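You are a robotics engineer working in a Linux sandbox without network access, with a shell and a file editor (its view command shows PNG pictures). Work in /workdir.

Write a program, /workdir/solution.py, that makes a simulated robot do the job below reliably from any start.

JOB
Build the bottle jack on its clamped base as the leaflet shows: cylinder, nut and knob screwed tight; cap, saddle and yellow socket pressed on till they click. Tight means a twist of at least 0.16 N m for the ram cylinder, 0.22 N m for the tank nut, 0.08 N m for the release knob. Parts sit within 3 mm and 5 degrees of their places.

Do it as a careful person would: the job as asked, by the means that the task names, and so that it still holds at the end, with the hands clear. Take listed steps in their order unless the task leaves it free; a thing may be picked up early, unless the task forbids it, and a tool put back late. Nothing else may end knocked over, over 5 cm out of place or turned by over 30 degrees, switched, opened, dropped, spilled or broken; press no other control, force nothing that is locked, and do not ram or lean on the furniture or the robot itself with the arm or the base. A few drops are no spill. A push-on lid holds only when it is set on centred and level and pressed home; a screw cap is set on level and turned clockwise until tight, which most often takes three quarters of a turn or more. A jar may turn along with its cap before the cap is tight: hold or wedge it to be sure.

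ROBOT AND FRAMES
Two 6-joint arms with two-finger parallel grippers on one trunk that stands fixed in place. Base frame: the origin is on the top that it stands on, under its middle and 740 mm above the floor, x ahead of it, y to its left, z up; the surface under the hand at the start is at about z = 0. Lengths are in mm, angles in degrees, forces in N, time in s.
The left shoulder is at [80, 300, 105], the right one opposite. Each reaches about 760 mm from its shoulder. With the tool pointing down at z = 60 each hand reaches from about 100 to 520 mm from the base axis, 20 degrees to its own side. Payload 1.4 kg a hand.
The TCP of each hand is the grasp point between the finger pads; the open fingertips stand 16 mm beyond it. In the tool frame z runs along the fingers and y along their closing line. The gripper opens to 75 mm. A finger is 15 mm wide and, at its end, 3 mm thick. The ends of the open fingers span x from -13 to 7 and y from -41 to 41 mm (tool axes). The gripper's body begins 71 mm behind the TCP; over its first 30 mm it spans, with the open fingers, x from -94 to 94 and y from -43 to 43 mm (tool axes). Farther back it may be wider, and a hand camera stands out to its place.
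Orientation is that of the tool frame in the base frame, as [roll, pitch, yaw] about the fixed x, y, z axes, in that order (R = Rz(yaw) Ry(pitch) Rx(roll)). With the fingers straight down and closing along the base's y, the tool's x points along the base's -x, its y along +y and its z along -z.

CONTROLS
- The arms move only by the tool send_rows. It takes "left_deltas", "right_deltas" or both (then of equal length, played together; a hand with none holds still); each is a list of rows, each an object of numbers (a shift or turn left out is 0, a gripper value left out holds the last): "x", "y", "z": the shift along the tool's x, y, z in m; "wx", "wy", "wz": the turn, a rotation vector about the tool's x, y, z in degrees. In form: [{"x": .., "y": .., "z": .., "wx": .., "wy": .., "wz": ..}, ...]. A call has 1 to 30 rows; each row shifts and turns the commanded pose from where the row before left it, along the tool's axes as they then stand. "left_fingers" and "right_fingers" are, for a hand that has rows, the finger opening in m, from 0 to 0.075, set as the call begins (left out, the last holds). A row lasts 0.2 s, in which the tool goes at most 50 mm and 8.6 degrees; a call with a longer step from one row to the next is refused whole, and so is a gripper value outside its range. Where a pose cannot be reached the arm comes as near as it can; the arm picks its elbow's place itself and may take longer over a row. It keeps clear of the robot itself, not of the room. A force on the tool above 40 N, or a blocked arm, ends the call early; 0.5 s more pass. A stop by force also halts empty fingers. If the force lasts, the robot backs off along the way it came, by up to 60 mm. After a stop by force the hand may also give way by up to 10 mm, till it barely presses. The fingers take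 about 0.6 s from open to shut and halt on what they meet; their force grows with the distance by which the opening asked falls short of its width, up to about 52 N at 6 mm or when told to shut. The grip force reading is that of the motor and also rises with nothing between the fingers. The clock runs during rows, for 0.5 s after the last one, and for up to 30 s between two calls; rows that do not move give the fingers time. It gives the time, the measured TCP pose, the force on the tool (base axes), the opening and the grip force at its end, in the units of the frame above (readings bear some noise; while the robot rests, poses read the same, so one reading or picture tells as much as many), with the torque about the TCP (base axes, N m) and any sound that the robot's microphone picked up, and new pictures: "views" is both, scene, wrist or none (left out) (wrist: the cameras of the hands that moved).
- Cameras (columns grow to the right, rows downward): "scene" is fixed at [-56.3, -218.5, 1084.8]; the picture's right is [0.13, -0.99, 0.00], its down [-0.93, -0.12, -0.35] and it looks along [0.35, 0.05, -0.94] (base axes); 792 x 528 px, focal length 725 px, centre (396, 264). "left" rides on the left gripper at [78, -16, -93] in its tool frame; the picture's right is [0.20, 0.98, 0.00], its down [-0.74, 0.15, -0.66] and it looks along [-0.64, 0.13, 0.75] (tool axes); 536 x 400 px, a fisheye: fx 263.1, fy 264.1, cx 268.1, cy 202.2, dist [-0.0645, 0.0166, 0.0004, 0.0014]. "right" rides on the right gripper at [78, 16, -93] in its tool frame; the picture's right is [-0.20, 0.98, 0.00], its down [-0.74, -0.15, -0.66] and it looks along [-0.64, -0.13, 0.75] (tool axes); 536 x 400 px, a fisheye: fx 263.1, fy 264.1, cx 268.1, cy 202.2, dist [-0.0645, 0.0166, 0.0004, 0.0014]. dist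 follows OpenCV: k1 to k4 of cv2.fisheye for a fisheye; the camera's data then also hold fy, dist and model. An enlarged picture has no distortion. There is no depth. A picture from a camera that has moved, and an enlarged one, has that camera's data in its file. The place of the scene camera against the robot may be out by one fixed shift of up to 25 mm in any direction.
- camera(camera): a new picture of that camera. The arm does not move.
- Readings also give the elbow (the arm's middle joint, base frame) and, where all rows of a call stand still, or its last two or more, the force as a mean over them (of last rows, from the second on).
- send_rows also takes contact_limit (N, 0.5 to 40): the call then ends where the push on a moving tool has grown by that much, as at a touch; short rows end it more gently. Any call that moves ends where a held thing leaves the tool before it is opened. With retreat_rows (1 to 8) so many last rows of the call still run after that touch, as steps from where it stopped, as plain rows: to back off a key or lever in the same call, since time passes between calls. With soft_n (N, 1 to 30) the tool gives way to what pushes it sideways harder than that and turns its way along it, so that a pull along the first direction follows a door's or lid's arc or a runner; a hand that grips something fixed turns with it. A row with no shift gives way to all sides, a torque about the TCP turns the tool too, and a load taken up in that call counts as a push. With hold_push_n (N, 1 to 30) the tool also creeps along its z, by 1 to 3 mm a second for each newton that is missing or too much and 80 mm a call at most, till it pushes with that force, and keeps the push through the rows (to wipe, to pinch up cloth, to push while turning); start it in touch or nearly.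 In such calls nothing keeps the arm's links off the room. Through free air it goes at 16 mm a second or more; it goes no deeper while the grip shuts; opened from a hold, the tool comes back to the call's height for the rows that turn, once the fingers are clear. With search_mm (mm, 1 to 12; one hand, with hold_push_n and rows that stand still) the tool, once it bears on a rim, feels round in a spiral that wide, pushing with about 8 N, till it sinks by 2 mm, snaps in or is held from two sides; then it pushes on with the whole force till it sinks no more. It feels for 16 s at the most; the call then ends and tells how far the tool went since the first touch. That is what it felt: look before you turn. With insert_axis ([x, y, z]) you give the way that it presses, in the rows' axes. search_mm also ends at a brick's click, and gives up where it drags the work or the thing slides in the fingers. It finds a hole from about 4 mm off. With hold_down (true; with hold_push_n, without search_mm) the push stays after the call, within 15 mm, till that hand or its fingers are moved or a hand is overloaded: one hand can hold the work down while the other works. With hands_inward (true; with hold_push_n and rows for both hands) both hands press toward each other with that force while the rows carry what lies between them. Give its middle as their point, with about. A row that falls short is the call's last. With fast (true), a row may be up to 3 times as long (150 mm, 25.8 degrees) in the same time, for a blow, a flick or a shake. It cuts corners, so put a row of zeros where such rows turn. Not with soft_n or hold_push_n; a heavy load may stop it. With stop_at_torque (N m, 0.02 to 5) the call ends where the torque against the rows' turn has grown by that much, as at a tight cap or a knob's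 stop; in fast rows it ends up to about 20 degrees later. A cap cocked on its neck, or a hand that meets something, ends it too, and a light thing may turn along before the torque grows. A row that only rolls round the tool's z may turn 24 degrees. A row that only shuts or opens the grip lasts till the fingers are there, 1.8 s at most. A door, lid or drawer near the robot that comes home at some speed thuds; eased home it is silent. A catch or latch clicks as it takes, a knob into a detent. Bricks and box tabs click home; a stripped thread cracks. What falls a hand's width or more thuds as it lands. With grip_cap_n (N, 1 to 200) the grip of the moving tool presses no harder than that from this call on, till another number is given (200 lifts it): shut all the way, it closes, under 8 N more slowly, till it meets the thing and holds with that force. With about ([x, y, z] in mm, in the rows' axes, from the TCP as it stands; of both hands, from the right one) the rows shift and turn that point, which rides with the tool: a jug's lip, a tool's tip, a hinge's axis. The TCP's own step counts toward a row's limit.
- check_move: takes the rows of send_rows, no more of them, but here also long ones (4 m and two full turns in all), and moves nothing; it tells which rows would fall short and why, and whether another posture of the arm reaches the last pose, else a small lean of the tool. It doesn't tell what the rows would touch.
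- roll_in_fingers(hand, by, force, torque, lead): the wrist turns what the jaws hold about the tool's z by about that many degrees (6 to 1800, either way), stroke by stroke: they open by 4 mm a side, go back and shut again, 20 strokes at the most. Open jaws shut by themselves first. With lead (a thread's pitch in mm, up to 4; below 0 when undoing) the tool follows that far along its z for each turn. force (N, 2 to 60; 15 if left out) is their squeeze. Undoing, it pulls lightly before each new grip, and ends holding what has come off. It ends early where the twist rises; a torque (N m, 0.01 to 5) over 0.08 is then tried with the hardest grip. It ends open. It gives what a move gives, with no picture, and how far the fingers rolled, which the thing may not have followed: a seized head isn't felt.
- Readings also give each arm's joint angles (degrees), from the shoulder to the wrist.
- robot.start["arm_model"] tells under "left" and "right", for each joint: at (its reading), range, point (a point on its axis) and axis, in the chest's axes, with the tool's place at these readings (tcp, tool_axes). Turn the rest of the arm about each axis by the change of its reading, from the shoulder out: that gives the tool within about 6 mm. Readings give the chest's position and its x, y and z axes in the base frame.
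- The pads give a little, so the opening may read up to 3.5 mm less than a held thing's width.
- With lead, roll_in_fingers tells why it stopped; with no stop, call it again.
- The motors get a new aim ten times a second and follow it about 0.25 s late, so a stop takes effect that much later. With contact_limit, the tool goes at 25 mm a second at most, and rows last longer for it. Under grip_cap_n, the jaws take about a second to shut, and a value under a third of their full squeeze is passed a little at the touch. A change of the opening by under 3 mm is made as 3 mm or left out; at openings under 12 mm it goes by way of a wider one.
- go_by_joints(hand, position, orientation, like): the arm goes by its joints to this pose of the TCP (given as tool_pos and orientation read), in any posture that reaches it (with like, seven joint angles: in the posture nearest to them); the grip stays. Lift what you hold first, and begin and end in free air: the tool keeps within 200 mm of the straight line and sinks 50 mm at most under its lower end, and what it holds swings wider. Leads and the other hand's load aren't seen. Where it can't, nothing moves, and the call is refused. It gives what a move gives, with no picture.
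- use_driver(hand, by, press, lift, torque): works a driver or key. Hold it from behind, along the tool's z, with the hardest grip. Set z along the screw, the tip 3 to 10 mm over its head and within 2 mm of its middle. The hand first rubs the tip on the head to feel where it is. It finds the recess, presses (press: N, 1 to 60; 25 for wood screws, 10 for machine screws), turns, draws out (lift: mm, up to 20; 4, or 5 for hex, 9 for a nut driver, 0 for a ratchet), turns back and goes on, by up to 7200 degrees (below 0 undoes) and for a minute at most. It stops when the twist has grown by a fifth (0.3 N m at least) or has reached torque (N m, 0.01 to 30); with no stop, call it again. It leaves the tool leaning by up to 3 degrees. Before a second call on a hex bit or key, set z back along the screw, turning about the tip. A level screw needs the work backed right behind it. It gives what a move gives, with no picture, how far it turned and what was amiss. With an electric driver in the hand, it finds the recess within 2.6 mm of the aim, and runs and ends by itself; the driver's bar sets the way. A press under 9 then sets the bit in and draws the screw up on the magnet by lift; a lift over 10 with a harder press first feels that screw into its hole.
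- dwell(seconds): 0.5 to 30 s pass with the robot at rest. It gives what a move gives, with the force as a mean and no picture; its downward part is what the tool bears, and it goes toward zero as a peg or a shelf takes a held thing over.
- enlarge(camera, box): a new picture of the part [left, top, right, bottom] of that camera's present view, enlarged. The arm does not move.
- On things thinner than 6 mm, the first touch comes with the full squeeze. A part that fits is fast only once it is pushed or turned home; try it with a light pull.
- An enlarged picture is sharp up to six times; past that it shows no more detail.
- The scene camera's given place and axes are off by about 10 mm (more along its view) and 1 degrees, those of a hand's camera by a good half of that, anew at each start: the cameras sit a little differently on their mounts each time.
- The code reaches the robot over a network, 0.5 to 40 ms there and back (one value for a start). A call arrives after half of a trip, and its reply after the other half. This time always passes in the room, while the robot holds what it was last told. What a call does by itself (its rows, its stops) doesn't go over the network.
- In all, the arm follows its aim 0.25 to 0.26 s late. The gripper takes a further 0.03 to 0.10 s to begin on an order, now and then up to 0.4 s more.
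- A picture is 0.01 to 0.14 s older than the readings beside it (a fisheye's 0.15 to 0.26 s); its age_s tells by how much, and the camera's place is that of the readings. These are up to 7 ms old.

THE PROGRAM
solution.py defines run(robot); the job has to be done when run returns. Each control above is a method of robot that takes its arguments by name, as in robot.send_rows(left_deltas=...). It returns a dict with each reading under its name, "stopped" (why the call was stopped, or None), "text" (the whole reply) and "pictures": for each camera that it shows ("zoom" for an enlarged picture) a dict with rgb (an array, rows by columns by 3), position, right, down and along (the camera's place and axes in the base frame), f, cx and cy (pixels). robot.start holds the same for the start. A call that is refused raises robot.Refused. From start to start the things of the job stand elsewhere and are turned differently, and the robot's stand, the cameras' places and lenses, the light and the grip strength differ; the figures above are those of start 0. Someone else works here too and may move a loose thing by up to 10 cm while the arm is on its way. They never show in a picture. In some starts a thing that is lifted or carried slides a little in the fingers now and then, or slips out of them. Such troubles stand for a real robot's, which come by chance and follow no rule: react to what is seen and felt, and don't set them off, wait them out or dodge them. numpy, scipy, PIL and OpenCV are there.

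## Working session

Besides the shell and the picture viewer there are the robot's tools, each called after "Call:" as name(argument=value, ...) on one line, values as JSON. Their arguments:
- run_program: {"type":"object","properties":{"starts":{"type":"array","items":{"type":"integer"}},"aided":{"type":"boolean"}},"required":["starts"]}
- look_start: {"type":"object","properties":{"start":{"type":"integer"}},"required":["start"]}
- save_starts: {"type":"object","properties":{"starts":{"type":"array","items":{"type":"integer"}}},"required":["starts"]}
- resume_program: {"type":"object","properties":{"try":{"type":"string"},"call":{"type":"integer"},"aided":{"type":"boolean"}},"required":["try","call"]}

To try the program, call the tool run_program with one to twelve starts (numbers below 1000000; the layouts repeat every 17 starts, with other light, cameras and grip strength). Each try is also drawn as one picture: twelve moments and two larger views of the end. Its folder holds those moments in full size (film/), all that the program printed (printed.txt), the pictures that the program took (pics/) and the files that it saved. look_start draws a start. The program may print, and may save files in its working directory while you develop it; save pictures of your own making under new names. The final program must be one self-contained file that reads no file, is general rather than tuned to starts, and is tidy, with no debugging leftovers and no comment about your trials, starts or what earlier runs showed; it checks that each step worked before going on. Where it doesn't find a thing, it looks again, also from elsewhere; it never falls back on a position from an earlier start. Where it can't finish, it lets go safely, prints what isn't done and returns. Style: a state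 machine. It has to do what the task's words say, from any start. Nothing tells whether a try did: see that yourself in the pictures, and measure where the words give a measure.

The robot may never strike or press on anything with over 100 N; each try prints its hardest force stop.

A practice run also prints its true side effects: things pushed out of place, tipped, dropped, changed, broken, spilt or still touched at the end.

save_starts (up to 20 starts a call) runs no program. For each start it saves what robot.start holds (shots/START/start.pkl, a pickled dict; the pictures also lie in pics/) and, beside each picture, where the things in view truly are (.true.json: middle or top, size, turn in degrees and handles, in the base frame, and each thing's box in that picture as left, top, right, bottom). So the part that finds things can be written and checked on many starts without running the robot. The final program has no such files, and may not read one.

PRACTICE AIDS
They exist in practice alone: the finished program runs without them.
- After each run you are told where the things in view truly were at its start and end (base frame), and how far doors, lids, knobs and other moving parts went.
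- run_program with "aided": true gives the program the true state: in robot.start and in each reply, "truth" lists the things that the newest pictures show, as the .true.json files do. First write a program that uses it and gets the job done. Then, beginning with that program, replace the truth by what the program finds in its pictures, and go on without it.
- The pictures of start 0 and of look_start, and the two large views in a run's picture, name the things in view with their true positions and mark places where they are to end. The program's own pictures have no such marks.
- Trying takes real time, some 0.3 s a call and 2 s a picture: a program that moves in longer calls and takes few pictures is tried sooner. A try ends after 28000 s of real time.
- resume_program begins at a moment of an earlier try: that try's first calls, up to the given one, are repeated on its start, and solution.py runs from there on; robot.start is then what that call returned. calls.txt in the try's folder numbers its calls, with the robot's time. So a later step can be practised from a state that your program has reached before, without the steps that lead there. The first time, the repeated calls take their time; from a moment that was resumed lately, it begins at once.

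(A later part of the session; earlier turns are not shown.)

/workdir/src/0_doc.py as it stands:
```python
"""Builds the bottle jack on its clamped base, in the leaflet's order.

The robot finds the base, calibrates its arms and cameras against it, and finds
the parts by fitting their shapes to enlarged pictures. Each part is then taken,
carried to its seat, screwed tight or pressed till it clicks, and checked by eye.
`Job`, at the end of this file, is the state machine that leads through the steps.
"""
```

```bash
cd /workdir; wc -l src/*.py; cat w/mk.sh w/final.sh w/cfg.py w/exp7.py
```

```text
     7 src/0_doc.py
   100 src/a_geom.py
   179 src/b_shape.py
   277 src/c_pic.py
    85 src/d_kin.py
    95 src/e_models.py
   149 src/f_rig.py
   326 src/g_arm.py
   276 src/h_cell.py
   282 src/h_find.py
   247 src/i_plan.py
   239 src/k_work.py
   201 src/l_job.py
     3 src/z_run.py
  2466 total
#!/bin/bash
cd /workdir; (echo 'import os; os.environ["OPENBLAS_NUM_THREADS"]="1"'; cat src/[a-y]_*.py w/dev.py "$@") > solution.py; python3 -m py_compile solution.py
#!/bin/bash
cd /workdir; cat src/0_doc.py src/[a-z]_*.py | grep -v '# dev$' > solution.py; python3 -m py_compile solution.py; python3 -m pyflakes solution.py 2>/dev/null; wc -l solution.py
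RESUME=None
def run(robot):
    robot=Spy(robot)
    try:
        if RESUME:
            c=restore(robot,RESUME);job=Job(robot);job.cell=job.finder.cell=c;job.run(job.next_part)
        else:
            job=Job(robot);job.run(job.wake)
        log('END',job.cell.built)
    except Exception:
        import traceback;log(traceback.format_exc());print('CRASH')
```

```bash
cd /workdir; cat src/g_arm.py
```

```text
# ---------------------------------------------------------------------------
# Room to move
# ---------------------------------------------------------------------------

class Setback(Exception):
    """A step did not work out; the state machine looks again and goes on."""


def hand_spheres(opening):
    """Spheres (x, y, z, r in the tool frame) that fill the fingers, the body and the camera."""
    finger = np.array([
        (4, 1.5, 14.3, 1.8), (-4, 1.5, 14.3, 1.8), (3.5, 2, 8, 2.4), (-3, 2, 8, 2.4), (-9.5, 2, 8, 2.4),
        (3, 2.8, 0, 3.1), (-6, 2.8, 0, 3.1), (-15.5, 2.8, 0, 3.1), (2, 3.8, -10, 4.1), (-11, 3.8, -10, 4.1),
        (-23.5, 3.8, -10, 4.1), (0, 6, -22, 6.3), (-17, 6, -22, 6.3), (-34, 6, -22, 6.3),
        (-2, 9, -36, 9.3), (-24, 9, -36, 9.3), (-47, 9, -36, 9.3),
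        (-5, 12, -53, 14), (-30, 12, -53, 14), (-56, 12, -53, 14), (-81, 12, -56, 14)])
    finger = finger + (0, opening / 2, 0, 0)
    body = [(x, y, -73, 14) for x in (-8, -32, -56, -80) for y in (-31, -10, 10, 31)]
    rest = [(-44, 0, -105, 31), (-82, 0, -93, 20), (-44, 0, -140, 31), (-44, 0, -172, 36),
            (85, 16, -104, 21), (85, -16, -104, 21), (45, 0, -110, 16), (10, 0, -114, 14)]
    return np.vstack([finger, finger * (1, -1, 1, 1), body, rest])


def part_spheres(name, T):
    """Points spread over a part's surface, as spheres."""
    rows = SHAPES[name].rows
    rims, axes = rows[rows[:, 6] == 0], rows[rows[:, 6] > 0]
    rims = rims[::len(rims) // 60 + 1]
    depth = np.minimum(axes[:, :3] - SHAPES[name].low, SHAPES[name].high - axes[:, :3]).min(1)
    axes = axes[depth > axes[:, 6] - 0.1][::4]
    return np.c_[apply(T, np.vstack([rims, axes])[:, :3]), np.r_[rims[:, 6], axes[:, 6]]]


def link_spheres(hand, q):
    """Spheres that fill an arm's links, from its foot to its wrist; q may be a stack."""
    q = np.radians(np.atleast_2d(q))
    out = np.stack([np.cos(q[:, 0]), np.sin(q[:, 0]), 0 * q[:, 0]], 1)

    def offset(angle, ahead, up):
        c, s = np.cos(angle)[:, None], np.sin(angle)[:, None]
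        return out * (ahead * c + up * s) + EZ * (up * c - ahead * s)

    shoulder = ARM_FOOT[hand] + offset(0 * q[:, 0], 20, 105)
    elbow = shoulder + offset(q[:, 1], 0, 264)
    knuckle, wrist = (elbow + offset(q[:, 1] + q[:, 2], ahead, 60) for ahead in (40, 245))
    pitch = q[:, 1:4].sum(1)
    spheres = [(ARM_FOOT[hand] + 35 * EZ + 0 * out, 42), (shoulder - 12 * out - 12 * EZ, 50)]
    spheres += [(shoulder + (elbow - shoulder) * t, 34) for t in (0.15, 0.32, 0.5, 0.68, 0.85)] + [(elbow, 48)]
    spheres += [(knuckle + (wrist - knuckle) * t, 38) for t in (0, 0.25, 0.5, 0.75, 1)]
    spheres += [(wrist + offset(pitch, 45, -35), 36), (wrist + offset(pitch, 70, -74), 38)]
    return np.stack([np.c_[centre, np.full(len(q), r)] for centre, r in spheres], 1)


MAST = np.array([(0, 0, 20, 52)] + [(-0.4 * z, 0, 70 + z, 30) for z in range(0, 500, 35)]
                + [(-190, 0, z, 35) for z in range(560, 760, 50)] + [(-130, y, 740, 70) for y in (-45, 45)])
WAYS_OUT = unit([(0, 0, -1), (-0.8, 0, -1), (1, 0, -0.25)])


def sphere_gaps(centres, radii, others):
    flat = centres.reshape(-1, 3)
    return (cdist(flat, others[:, :3]) - others[:, 3]).min(1).reshape(centres.shape[:-1]) - radii


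def glide(A, B, step, turn=6.0):
    """Poses on the straight way from A to B, at most `step` mm and `turn` degrees apart."""
    way = twist_between(A, B)
    n = max(1, math.ceil(norm(way[:3]) / step), math.ceil(norm(way[3:]) / turn))
    return [twisted(A, way * (k + 1) / n) for k in range(n)]


def explore(q0, q1, is_clear, chance):
    """Grow random paths from both ends till two of them can be joined; None if they never can."""
    trees = [[q0]], [[q1]]
    for k in range(500):
        near, far = trees[k % 2], trees[1 - k % 2]
        path = min((near[i] for i in chance.integers(len(near), size=2)), key=len)
        via = path[-1] + chance.normal((0, -0.4, -0.5, 0, 0, 0), (1, 0.8, 0.8, 1, 1.2, 1.6)) * 30 ** chance.uniform(0.2, 1)
        if joint_margin(via) > 2 and is_clear(path[-1], via):
            near.append(path + [via])
            for other in (far[-1], min(far, key=lambda other: norm(other[-1] - via))):
                if is_clear(via, other[-1]):
                    return (near[-1] + other[::-1])[::-1 if k % 2 else 1]
    return None


class Arm:
    """One arm: its readings, its true pose, and its moves."""

    def __init__(self, cell, hand):
        self.cell, self.hand = cell, hand
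        self.play, self.load = 0.0, 0.0
        self.held, self.grip, self.width = None, None, 0.0
        self.aim, self.q = self.reading(), joints_for(hand, self.reading())

    def value(self, key):
        return self.cell.reply[f"{self.hand}_{key}"]

    def reading(self):
        return reading_pose(self.cell.reply, self.hand)

    def note_reply(self):
        q = joints_for(self.hand, self.reading())
        self.play = float(np.clip(self.play - (q[0] - self.q[0]), -FIRST_JOINT_PLAY, FIRST_JOINT_PLAY))
        self.q = q

    def stance(self):
        return Stance(self.hand, self.q, self.play, self.load)

    def tool(self):
        return self.cell.rig.tool(self.stance())

    def joints(self, T):
        return self.cell.rig.joints(self.hand, T)

    def margin(self, T):
        return joint_margin(self.joints(T))

    def other(self):
        return self.cell.arms[HANDS[1 - HANDS.index(self.hand)]]

    def spheres(self):
        spheres = hand_spheres(self.value("gripper_width"))
        return spheres if self.held is None else np.vstack([spheres, part_spheres(self.held, self.grip)])

    def clearance(self, T, spheres, ignore=(), other_arm=True):
        """For each tool pose, the least gap of the arm and these tool spheres to all that is around."""
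        q = self.joints(T)
        links = link_spheres(self.hand, np.nan_to_num(q))
        centres = spheres[:, :3] @ T[:, :3, :3].transpose(0, 2, 1) + T[:, None, :3, 3]
        own = np.linalg.norm(centres[:, :, None] - links[:, None, :7, :3], axis=3) - links[:, None, :7, 3]
        least = (own.min(2) - spheres[:, 3]).min(1) - 8
        if self.cell.unknown_height():
            least = np.minimum(least, (centres[..., 2] - spheres[:, 3]).min(1) + 10 - self.cell.unknown_height())
        centres = np.concatenate([centres, links[:, 4:, :3]], 1)
        radii = np.r_[spheres[:, 3], links[0, 4:, 3]]
        radii = radii + np.clip((radii - 6) * 0.35, 0, 8)
        others = self.other().body() if other_arm else np.zeros((0, 4))
        gaps = sphere_gaps(centres, radii + 8, np.vstack([MAST, others]))
        gaps = np.minimum(gaps, (centres[..., 2] - radii) * np.where(radii > 5, 1, 4))
        for name, (shape, place, spare) in self.cell.obstacles().items():
            if name not in ignore:
                gaps = np.minimum(gaps, shape.distance(apply(inv(place), centres), radii + 30) - radii - spare)
        return np.minimum(least, gaps.min(1))

    def room(self):
        return self.clearance(self.tool()[None], self.spheres())[0]

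    def body(self):
        spheres = self.spheres()
        spheres = spheres[spheres[:, 3] > 3]
        return np.vstack([link_spheres(self.hand, self.q)[0], np.c_[apply(self.tool(), spheres[:, :3]), spheres[:, 3] + 8]])

    # -- moves ---------------------------------------------------------------

    def send(self, aims=(), rest=2, fingers=None, **options):
        """Lead the arm's aim through these poses."""
        if fingers is not None:
            options[self.hand + "_fingers"] = float(np.clip(fingers, 0, 75)) / 1000
        aims = [self.aim, *aims]
        margins = joint_margin(joints_for(self.hand, np.array(aims)))
        if margins.min() < min(-2, margins[0] - 0.5):
            raise Setback("a pose is out of reach")
        aims[1:] = [T for A, B in zip(aims, aims[1:]) for T in glide(A, B, 48, 8.4)]
        rows, self.aim = rows_along(aims) + [{}] * rest, aims[-1]
        for k in range(0, len(rows), 30):
            stopped = self.cell.call("send_rows", **{self.hand + "_deltas": rows[k:k + 30]}, **options)["stopped"]
            if stopped:
                self.aim = self.reading()
                raise Setback(stopped)

    def reading_for(self, T):
        return self.cell.rig.reading_for(self.hand, T, self.play, self.load)

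    def aim_for(self, T, press=0.0):
        """The aim that keeps the tool at a true pose while it bears its load and presses down with this force."""
        q = joints_for(self.hand, self.reading_for(T))
        if not np.isfinite(q).all():
            raise Setback("a pose is out of reach")
        return forward(self.hand, q + joint_leads(self.hand, q, (GRAVITY * self.load - press) * EZ))

    def lead(self):
        """How far the aim lies beyond where the soft joints have got to."""
        return twist_between(self.reading(), self.aim)

    def forget_lag(self, share):
        """Draw the aim on record toward the reading, since the robot shifts its own aim when it grips."""
        self.aim = twisted(self.aim, share * twist_between(self.aim, self.aim_for(self.tool())))

    def line(self, goal, step=20.0, lead=1.0, **options):
        """Go straight to a true tool pose, by at most `step` mm a row, keeping this share of the lag."""
        lag = twist_between(self.aim_for(self.tool()), self.aim)
        self.send(glide(self.aim, twisted(self.aim_for(goal), lag * lead), step), **options)

    def press(self, T, force, **options):
        """Press down with a force on what holds the tool at this true pose."""
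        self.send(glide(self.aim, self.aim_for(T, force), 6), **options)

    def relax(self):
        """Stop pressing on whatever the tool touches."""
        self.press(self.tool(), 0)

    def nudge(self, goal, point, **options):
        """Move so that a point riding with the tool gets to where the goal puts it; small turns are let be."""
        tool = self.tool()
        turn = twist_between(tool, goal)[3:]
        R = rot(turn * (norm(turn) > 0.7)) @ tool[:3, :3]
        self.line(pose(apply(goal, point) - R @ point, R), 6, **options)

    def settle(self, goal, tolerance=0.9, tries=6):
        """Work the joints' friction out of the tool's place; height counts for less."""
        for _ in range(tries):
            if norm((goal - self.tool())[:3, 3] * (1, 1, 0.7)) < tolerance:
                break
            self.nudge(goal, np.zeros(3))

    def push(self):
        """The force with which the tool presses down."""
        force = self.cell.reply.get(self.hand + "_mean force") or self.value("ft_force")
        return force[2] + GRAVITY * self.load

    def twist(self, readings=1):
        """The torque with which the tool turns clockwise, seen from above."""
        values = [self.value("wrist_torque")[2]]
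        values += [self.cell.call("dwell", seconds=0.5)[self.hand + "_wrist_torque"][2] for _ in range(readings - 1)]
        return float(np.mean(values))

    def jaws(self, opening, squeeze=200):
        self.send(rest=3, fingers=opening, grip_cap_n=squeeze)
        return self.value("gripper_width")

    def grips(self, name):
        """Whether the fingers stand as far apart as this part is wide at its grip."""
        return -5 < self.value("gripper_width") - self.width < 2 + 5 * (name == "nut")

    def way_is_clear(self, q0, q1, spheres, ends, wanted):
        """Whether the joint-space line keeps the wanted gap, which may taper to that at the route's ends."""
        n = int(np.abs((q1 - q0) * (1, 1, 1, 0.6, 0.5, 0.3)).max() / 2) + 2
        qs = q0 + np.outer(np.linspace(0, 1, n), q1 - q0)
        rig = self.cell.rig
        T = rig.foot(self.hand) @ forward(self.hand, qs + rig.errors(self.hand)[0])
        needed = np.min([gap - 1.5 + wanted / 230 * np.linalg.norm(T[:, :3, 3] - at, axis=1) for at, gap in ends], 0)
        return bool((self.clearance(T, spheres) > np.minimum(needed, wanted)).all())

    def route(self, goal):
        """Joint waypoints from here to a true tool pose, or None."""
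        q0, q1, spheres = self.q, joints_for(self.hand, self.reading_for(goal)), self.spheres()
        if joint_margin(q1) < -0.5:
            return None
        T = np.array([self.tool(), goal])
        ends = list(zip(T[:, :3, 3], self.clearance(T, spheres)))

        def folded(q, by):
            back = np.clip(q[1] + 10, -0.4 * by, 0.6 * by)
            return np.clip(q - (0, back, by - back, 0, 0, 0), np.maximum(JOINT_LOW, (-999, -999, -56, -999, -999, -999)), JOINT_HIGH)

        lifts = sorted(((a, b) for a in (0, 10, 22, 36, 52) for b in (0, 10, 22, 36, 52)), key=sum)
        options = [[folded(q0, a)] * (a > 0) + [folded(q1, b)] * (b > 0) for a, b in lifts]
        high = [np.r_[q[0], -12, -22, -8, 0, q[5] / 2] for q in (q0, q1)]
        options += [[folded(q0, a)] + high + [folded(q1, b)] for a in (0, 15, 35) for b in (0, 15, 35)]
        known = {}
        for wanted in (28, 12):
            for vias in options:
                path = [q0] + vias + [q1]
                for a, b in zip(path, path[1:]):
                    key = wanted, a.tobytes(), b.tobytes()
                    if key not in known:
                        known[key] = self.way_is_clear(a, b, spheres, ends, wanted)
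                    if not known[key]:
                        break
                else:
                    return path
        return explore(q0, q1, lambda a, b: self.way_is_clear(a, b, spheres, ends, 12), self.cell.chance)

    def travel(self, goal):
        """Go to a true tool pose by a way that is clear of everything known."""
        if self.room() < 0:
            self.withdraw()
        path = self.route(goal)
        if path is None:
            raise Setback("no clear way for the arm")
        self.follow(path)

    def follow(self, path):
        """Move through joint waypoints, easing off at each."""
        stops, weight = [], GRAVITY * self.load * EZ
        for a, b in zip(path, path[1:]):
            fine = np.linspace(a, b, int(np.abs(b - a).max() * 3) + 2)
            poses = forward(self.hand, fine)
            shifts = np.linalg.norm(np.diff(poses[:, :3, 3], axis=0), axis=1)
            turns = np.degrees(np.linalg.norm(np.diff(poses[:, :3, :3], axis=0), axis=(1, 2)) / math.sqrt(2))
            effort = np.r_[0, np.cumsum(np.maximum(shifts / 40, turns / 7.4))]
            marks = np.linspace(0.4, effort[-1] - 0.3, math.ceil(effort[-1]) + 1) if effort[-1] > 1 else [effort[-1] / 2]
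            stops += [*fine[np.searchsorted(effort, marks)], b]
        self.send([forward(self.hand, q + joint_leads(self.hand, q, weight)) for q in stops])
        self.forget_lag(0.3)

    def withdraw(self):
        """Draw the hand back from whatever it is close to, by the straight way that leaves most room."""
        tool, spheres, options = self.tool(), self.spheres(), []
        inward = unit((ARM_FOOT[self.hand] - tool[:3, 3]) * (1, 1, 0))
        for way in [tool[:3, :3] @ way for way in WAYS_OUT] + [EZ, unit(EZ + inward), unit(EZ - inward)]:
            poses = np.array([shifted(tool, way * reach) for reach in range(0, 130, 5)])
            margins = self.margin(poses)
            poses = poses[np.minimum.accumulate(margins) >= min(1, margins[0])]
            gaps = self.clearance(poses, spheres)
            merits = np.minimum(gaps, 18) + 8 * np.minimum(np.minimum.accumulate(gaps), 3) - 0.1 * np.arange(len(poses))
            options.append((merits.max() + 4 * max(way[2], -way @ tool[:3, 2]), poses[merits.argmax()]))
        self.line(max(options, key=lambda option: option[0])[1], step=8, lead=0.5)

    def rise(self, height):
        """Lift the tool straight up to a height, leaning it outward where the wrist needs that."""
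        poses = [self.reading()]
        while poses[-1][2, 3] < height:
            T = shifted(poses[-1], 12 * EZ)
            axis = np.cross(unit((T[:3, 3] - ARM_FOOT[self.hand]) * (1, 1, 0)), EZ)
            leaned = [twisted(T, np.r_[0, 0, 0, axis * lean]) for lean in range(9)]
            poses.append(next((T for T in leaned if joint_margin(joints_for(self.hand, T)) > 2), leaned[4]))
        self.send(poses[1:], 0)

    def park(self):
        """Fold the arm up on its own side, out of the other's way."""
        q = np.array([55.0 if self.hand == "left" else -55.0, -25, -10, -8, 0, 0])
        if np.abs(self.q - q).max() > 8:
            self.travel(self.cell.rig.tool(Stance(self.hand, q)))
```

```bash
cd /workdir; cat src/k_work.py src/l_job.py
```

```text
# ---------------------------------------------------------------------------
# Handling: take a part, set it on its seat, fasten it, let go
# ---------------------------------------------------------------------------

def close_on(arm, name):
    """Shut the fingers on a part; if they meet its wider foot, try again a little higher."""
    part = PARTS[name]
    for _ in range(4):
        width = arm.jaws(0, part.squeeze)
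        arm.forget_lag(1)
        if arm.grips(name):
            return
        arm.jaws(jaw_opening(name, arm.width))
        if width < arm.width:
            break
        arm.settle(raised(arm.tool(), 1.5), 0.6)
    raise Setback(f"the fingers did not close on the {name}")


def take(cell, name, hold):
    """Look at a part from close by and grip it."""
    arm, level = hold.arm, is_level(name, hold.part)
    arm.other().park()
    arm.width = hold.width
    arm.jaws(jaw_opening(name, hold.width, 8))
    arm.travel(backed_off(hold.tool(), hold.way))
    for share, doubt in ((0.4, 5.0), (0.0, 1.5)):
        seen = cell.sight(arm.hand, name, hold.part, resting(doubt) + spreads(0, 0, 1.5, 2, 2, 0) * (not level))
        if seen is None:
            raise Setback(f"the {name} is not where it was")
        hold.part = cell.things[name] = seen
        if share:
            arm.settle(backed_off(hold.tool(), hold.way), tolerance=4, tries=2)
        arm.line(backed_off(hold.tool(), hold.way * share + unit(hold.way) * 2), step=8, lead=0.5)
    arm.settle(hold.tool())
    close_on(arm, name)
    seen = cell.sight(arm.hand, name, hold.part, spreads(1, 1, 0.3, 0.7, 0.7, 3))
    arm.held, arm.grip = name, inv(arm.tool()) @ (hold.part if seen is None else seen)
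    del cell.things[name]


def lift(cell, arm, height):
    """Take over the held part's weight and draw it straight up."""
    start = arm.tool()
    arm.load = PARTS[arm.held].mass
    arm.press(start, 0)
    for level in np.linspace(0, height + 6, 6 if height > 20 else 2)[1:]:
        arm.nudge(raised(start, level), arm.grip[:3, 3])
    watch_grip(cell, arm, 1.5)


def watch_grip(cell, arm, doubt):
    """Make sure that the hand still has its part, and measure how far that has slid."""
    if not arm.grips(arm.held):
        raise Setback(f"the {arm.held} has left the fingers")
    if not cell.sight_held(arm, doubt, doubt):
        cell.sight_held(arm, 5, 8)


def find_seat(cell, camera, name):
    """The part's seat as a camera sees it from where it is."""
    part = PARTS[name]
    jack = cell.sight_jack(camera)
    jack = cell.rig.jack() if jack is None else jack
    seat = jack @ pose(part.seat)
    if part.onto != "jack":
        under = jack @ pose(PARTS[part.onto].seat)
        seen = cell.sight(camera, part.onto, under, spreads(0.5, 0.5, 0.3, 0.2, 0.2, 0.1))
        if seen is not None:
            top = SHAPES[part.onto].high * EZ
            seat = shifted(seat, (apply(seen, top) - apply(under, top)) * (1, 1, 0))
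    return seat


def find_on_seat(cell, name, camera=None):
    """Look for a part at its seat, from one side after another; gives how far it is off at each sighting."""
    part, eyes = PARTS[name], []
    cell.things.setdefault(name, cell.rig.jack() @ pose(part.seat))
    for _ in range(3):
        if eyes or camera is None:
            camera = cell.look_at(apply(cell.things[name], SHAPES[name].middle), (220, 280, 350), (45, 57, 68), name, eyes)
        eyes.append(cell.eye(camera))
        seat = find_seat(cell, camera, name)
        seen = cell.sight(camera, name, raised(seat, part.stop / 2), spreads(0.7, 0.7, 4, 2, 2, 12))
        if seen is not None:
            cell.things[name] = cell.rig.jack() @ pose(part.seat) @ inv(seat) @ seen
            log("CHECK", name, twist_between(seat, seen))  # dev
            yield twist_between(seat, seen)


def tool_over(arm, seat, height):
    """The tool pose that puts the held part straight over its seat, at about the tool's present heading."""
    lying = inv(seat) @ arm.tool() @ arm.grip
    turn = 0.0 if arm.held == "socket" else heading(lying[:3, 0])
    return seat @ pose(height * EZ) @ spin(turn) @ inv(arm.grip)


def height_over(arm, seat):
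    return (inv(seat) @ arm.tool() @ arm.grip)[2, 3]


def lower(arm, seat, height, step):
    """Bring the held part down its seat's axis, correcting its course at each step."""
    while True:
        now = height_over(arm, seat)
        arm.nudge(tool_over(arm, seat, max(height, now - step)), arm.grip[:3, 3])
        if now - step <= height:
            return


def steer_in(cell, arm, seat, fine):
    """Guide the held part into the mouth of its fit, a millimetre at a time."""
    for _ in range(24):
        off = (inv(seat) @ arm.tool() @ arm.grip)[:3, 3]
        if off[2] < fine - 3 or arm.push() > 3.5:
            break
        astray = norm(off[:2]) > 0.6 and fine < off[2] < fine + 2.5
        arm.nudge(tool_over(arm, seat, off[2] - 1.3 * (not astray)), arm.grip[:3, 3])
    log("entered", off, (inv(cell.rig.jack()) @ seat)[:3, 3])  # dev


def sink(arm, seat):
    """Let the held part down along whatever guides it, till it rests."""
    for _ in range(40):
        height = height_over(arm, seat)
        if arm.push() > 4.5 or height < -8:
            return
        arm.line(raised(arm.tool(), -np.clip(height / 3, 2, 10)), 6, lead=np.array([0.8, 0.8, 1, 1, 1, 1]))


def wiggle(arm, seat, radius):
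    """Rub the held part round on the rim that it rests on, so that it finds its fit."""
    middle = tool_over(arm, seat, height_over(arm, seat))
    angles = np.linspace(0, 4 * math.pi, 25)
    radii = radius * np.minimum(1.4 * np.sin(angles / 4), 1)
    aims = [arm.aim_for(shifted(middle, (r * math.cos(a), r * math.sin(a), 0)), 2.5) for a, r in zip(angles, radii)]
    arm.send(glide(arm.aim, aims[0], 6) + aims[1:])
    arm.press(tool_over(arm, seat, height_over(arm, seat)), 0)


def set_on(cell, name, hold):
    """Carry the held part over its seat and let it down into it; gives the seat as seen."""
    arm, part = hold.arm, PARTS[name]
    arm.travel(raised(hold.tool(), hold.lift))
    watch_grip(cell, arm, 2.5)
    seat = find_seat(cell, arm.hand, name)
    ends = np.array([tool_over(arm, seat, height) for height in (8 * (name == "seal"), part.clear + 8)])
    if arm.margin(ends).min() < -1 or arm.clearance(ends, hand_spheres(arm.width)).min() < -1.5:
        raise Setback(f"the {name} has slid too far in the fingers")
    lower(arm, seat, part.clear + 8, 10)
    lower(arm, seat, (part.fine if part.onto == "jack" else part.clear) + 5, 20)
    watch_grip(cell, arm, 0.7)
    seat = find_seat(cell, arm.hand, name)
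    if height_over(arm, seat) > part.fine + 9:
        lower(arm, seat, part.fine + 5, 7)
    steer_in(cell, arm, seat, part.fine)
    for radius in (2, 3, 4, 5.5, 7, 4, None) if name == "ram" else (2, 3, 4, 3, None):
        sink(arm, seat)
        cell.sight_held(arm, 1, 1)
        tips = -apply(inv(arm.grip), 16 * EZ)[2] * (name == "seal")
        log("stalled", (inv(seat) @ arm.tool() @ arm.grip)[:3, 3], tips)  # dev
        if height_over(arm, seat) < max(part.stop, tips) + max(2, part.fine / 12):
            return seat
        if radius:
            wiggle(arm, seat, radius)
    raise Setback(f"the {name} does not go onto its seat")


def set_down(cell, hold):
    """Carry the held part to a free place on the table and leave it there."""
    arm = hold.arm
    arm.travel(raised(hold.tool(), hold.lift))
    watch_grip(cell, arm, 2.5)
    for height in (12, 7, 4, *np.arange(2.5, -12, -1.5)):
        arm.nudge(raised(tool_over(arm, hold.part, 0), height), arm.grip[:3, 3])
        if height < 5 and arm.push() > 4:
            break
    let_go(cell, arm)


def screw(arm, seat, sweep, free):
    """Turn the held part clockwise, stroke by stroke, till it has twice taken well over its torque.

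    After the first `free` degrees it goes in short steps, and the torque is read after each.
    """
    name, part = arm.held, PARTS[arm.held]
    sweep -= sweep % (360 // part.yaws)
    arm.load, height = 0.0, height_over(arm, seat)
    height = max(height, part.stop if height > part.stop - 2 else 0)
    home, tight = tool_over(arm, seat, 0), 0

    def turned(angles):
        return [seat @ spin(-a) @ inv(seat) @ raised(home, max(height - part.pitch * a / 360, 0)) for a in angles]

    for _ in range(int((part.stop / part.pitch + 3) * 360 / sweep)):
        angle = 0
        while angle < sweep and tight < 2:
            angles = steps(angle, min(max(free, angle + (7.5 if tight else 15)), sweep), 6)
            aims = [arm.aim_for(T, 2.5) for T in turned(angles)]
            arm.send(glide(arm.aim, aims[0], 6) * int(angle == 0) + aims[1:], rest=0)
            angle = angles[-1]
            tight += arm.twist() > part.torque + 0.05 and arm.twist(5) > part.torque + 0.11
        log("stroke", height, height_over(arm, seat), arm.twist(), angle, free)  # dev
        arm.relax()
        arm.jaws(jaw_opening(name, arm.width))
        height, free = height - part.pitch * angle / 360, free - angle
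        aims = [arm.aim_for(raised(T, 0.5)) for T in turned(steps(angle, 0, 7.5))]
        arm.send(glide(arm.aim, aims[1], 6) + aims[2:], rest=1)
        if tight == 2:
            return
        arm.settle(turned([0])[0], 1.4, 3)
        close_on(arm, name)
    raise Setback(f"the {name} does not get tight")


def steps(start, end, step):
    return np.linspace(start, end, math.ceil(abs(end - start) / step) + 1)


def click(cell, arm, seat):
    """Press the held part straight down, harder and harder, till it is heard to snap on."""
    for force in range(6, 33, 2):
        if cell.clicked:
            return
        arm.press(tool_over(arm, seat, height_over(arm, seat)), force)
    raise Setback(f"the {arm.held} does not click")


def let_go(cell, arm):
    """Leave the held part where it rests, and draw the hand back."""
    name = arm.held
    arm.load = 0.0
    arm.relax()
    cell.things[name] = arm.tool() @ arm.grip
    arm.jaws(jaw_opening(name, arm.width))
    arm.held = None
    arm.withdraw()


# ---------------------------------------------------------------------------
# The state machine. Each state does its step and names the next one; a step
# that does not work out raises a Setback, which leads to `recover`.
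# ---------------------------------------------------------------------------

PATIENCE = 12      # setbacks or fresh starts for one part


@contextlib.contextmanager
def excused():
    """Report a setback and go on."""
    try:
        yield
    except Setback as why:
        print(why)


class Job:
    def __init__(self, robot):
        self.cell = Cell(robot)
        self.finder = Finder(self.cell)
        self.name, self.legs, self.seat, self.tight, self.failed = None, [], None, False, None
        self.setbacks, self.starts = collections.Counter(), collections.Counter()

    def run(self, state):
        while state is not None:
            log("STATE", state.__name__, self.name)  # dev
            try:
                state = state()
            except (Setback, np.linalg.LinAlgError) as why:
                print(f"{state.__name__}: {why}")
                log("SETBACK", state.__name__, why)  # dev
                self.failed = self.failed if state == self.recover else state
                self.setbacks[self.name] += 1
                state = self.recover if self.setbacks[self.name] < PATIENCE else self.finish

    def park(self):
        for arm in self.cell.arms.values():
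            arm.park()

    def wake(self):
        for arm in self.cell.arms.values():
            arm.rise(300)
        self.park()
        return self.find_jack

    def find_jack(self):
        if "jack" not in self.cell.things and not self.finder.search(380 * EX, 330, 10):
            raise Setback("the jack's base is not to be seen")
        self.cell.sight_jack("scene")
        return self.calibrate

    def calibrate(self):
        for arm in self.cell.arms.values():
            if not self.cell.calibrate(arm):
                raise Setback(f"the {arm.hand} hand's camera does not see the jack's base")
        return self.survey

    def survey(self):
        self.park()
        self.finder.search(self.cell.rig.jack()[:3, 3], 380, 14)
        self.cell.absent = set(self.cell.missing())
        return self.next_part

    def next_part(self):
        self.name = next((name for name in PARTS if name not in self.cell.built), None)
        self.legs, self.tight, self.cell.clicked = [], False, False
        snapshot(self.cell, str(self.name))  # dev
        return self.locate if self.name else self.finish

    def from_seat(self, T):
        """How far a pose lies beside and above the seat of the part in hand."""
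        x, y, z = apply(inv(self.cell.rig.jack()), T[:3, 3]) - PARTS[self.name].seat
        return math.hypot(x, y), z

    def locate(self):
        cell, name = self.cell, self.name
        self.starts[name] += 1
        if self.starts[name] > PATIENCE:
            return self.finish
        cell.absent.discard(name)
        self.finder.recheck(cell.shoot("scene", np.vstack([around(T[:3, 3], 90) for T in cell.things.values()])))
        return self.plan if not cell.missing() and self.finder.locate(name) else self.seek

    def seek(self):
        """Look for what has been moved or dropped: first near its last place, then all over."""
        cell, finder = self.cell, self.finder
        for name in cell.missing():
            if name in cell.missing() and name in finder.last_seen:
                finder.search(finder.last_seen[name][:3, 3] * (1, 1, 0), 140, 5)
        if self.name in cell.missing():
            finder.search(cell.rig.jack()[:3, 3], 420, 10)
        for name in set(cell.missing()) - {self.name}:
            cell.things[name] = finder.last_seen[name]
        if self.name in cell.missing():
            self.setbacks[self.name] += 3
            raise Setback(f"the {self.name} is not to be seen")
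        return self.locate

    def plan(self):
        self.legs = plan_legs(self.cell, self.name)
        if not self.legs:
            raise Setback(f"no hand can get at the {self.name}")
        return self.take

    def take(self):
        cell, hold = self.cell, self.legs[0][0]
        take(cell, self.name, hold)
        self.tight = False
        if hold.sweep:
            self.seat = find_seat(cell, hold.arm.hand, self.name)
            return self.fasten
        lift(cell, hold.arm, hold.lift)
        return self.carry

    def carry(self):
        hold = self.legs[0][1]
        if self.legs[1:]:
            set_down(self.cell, hold)
            return self.locate
        self.cell.clicked = False
        self.seat = set_on(self.cell, self.name, hold)
        return self.fasten

    def fasten(self):
        part, (taken, hold) = PARTS[self.name], self.legs[0]
        if part.pitch:
            screw(hold.arm, self.seat, hold.sweep, 0 if taken.sweep else 360 * part.stop / part.pitch - 180)
            self.tight = True
        elif part.clicks:
            click(self.cell, hold.arm, self.seat)
        let_go(self.cell, hold.arm)
        return self.check

    def check(self):
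        """See that the part sits right. If it does not, or is not fastened yet, it is taken again."""
        cell, name, seen = self.cell, self.name, False
        fastened = self.tight if PARTS[name].pitch else cell.clicked or not PARTS[name].clicks
        for off in find_on_seat(cell, name, self.legs[0][1].arm.hand if self.legs else None):
            seen = True
            if not fastened:
                break
            if norm(off[:3]) < 2.3 and norm(off[3:6 if name == "socket" else 5]) < 4:
                cell.built.append(name)
                return self.next_part
        self.starts[name] += 1
        if seen:
            return self.plan if self.starts[name] <= PATIENCE else self.finish
        self.finder.strike(name)
        return self.locate

    def recover(self):
        """Free the hands, whatever has happened, and take the step up again."""
        cell, name = self.cell, self.name
        cell.call("dwell", seconds=1)
        if name is None:
            return self.failed
        for arm in cell.arms.values():
            if arm.held and not arm.grips(name):
                self.finder.last_seen[name], self.finder.empty_holders[name] = arm.tool() @ arm.grip, 2
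                arm.held, arm.load = None, 0.0
            elif arm.held and self.failed == self.fasten and PARTS[name].pitch:
                let_go(cell, arm)
            elif arm.held:
                beside, above = self.from_seat(arm.tool() @ arm.grip)
                if beside < 20 and above < PARTS[name].clear + 6:
                    lift(cell, arm, PARTS[name].clear + 6 - above)
                return self.carry if self.setbacks[name] % 2 else self.put_aside
            if arm.room() < 12:
                arm.jaws(max(arm.value("gripper_width"), jaw_opening(name, arm.width)))
                arm.withdraw()
        last = cell.things.get(name, self.finder.last_seen.get(name))
        if last is not None and self.from_seat(last)[0] < 40:
            return self.check
        if self.failed == self.take and self.setbacks[name] % 2 == 0:
            self.finder.strike(name)
        return self.locate

    def put_aside(self):
        set_down(self.cell, plan_aside(self.cell, self.legs[0][1].arm))
        return self.locate

    def finish(self):
        """Leave nothing in the hands, get them clear, and say what is left to do."""
        cell = self.cell
        for arm in cell.arms.values():
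            with excused():
                if arm.held and self.from_seat(arm.tool() @ arm.grip)[0] > 20:
                    self.put_aside()
            with excused():
                if arm.held:
                    sink(arm, np.eye(4))
            with excused():
                if arm.held:
                    let_go(cell, arm)
            with excused():
                arm.park()
        left = [name for name in PARTS if name not in cell.built]
        print("Not done: " + ", ".join(left) if left else "The jack is built.")
```

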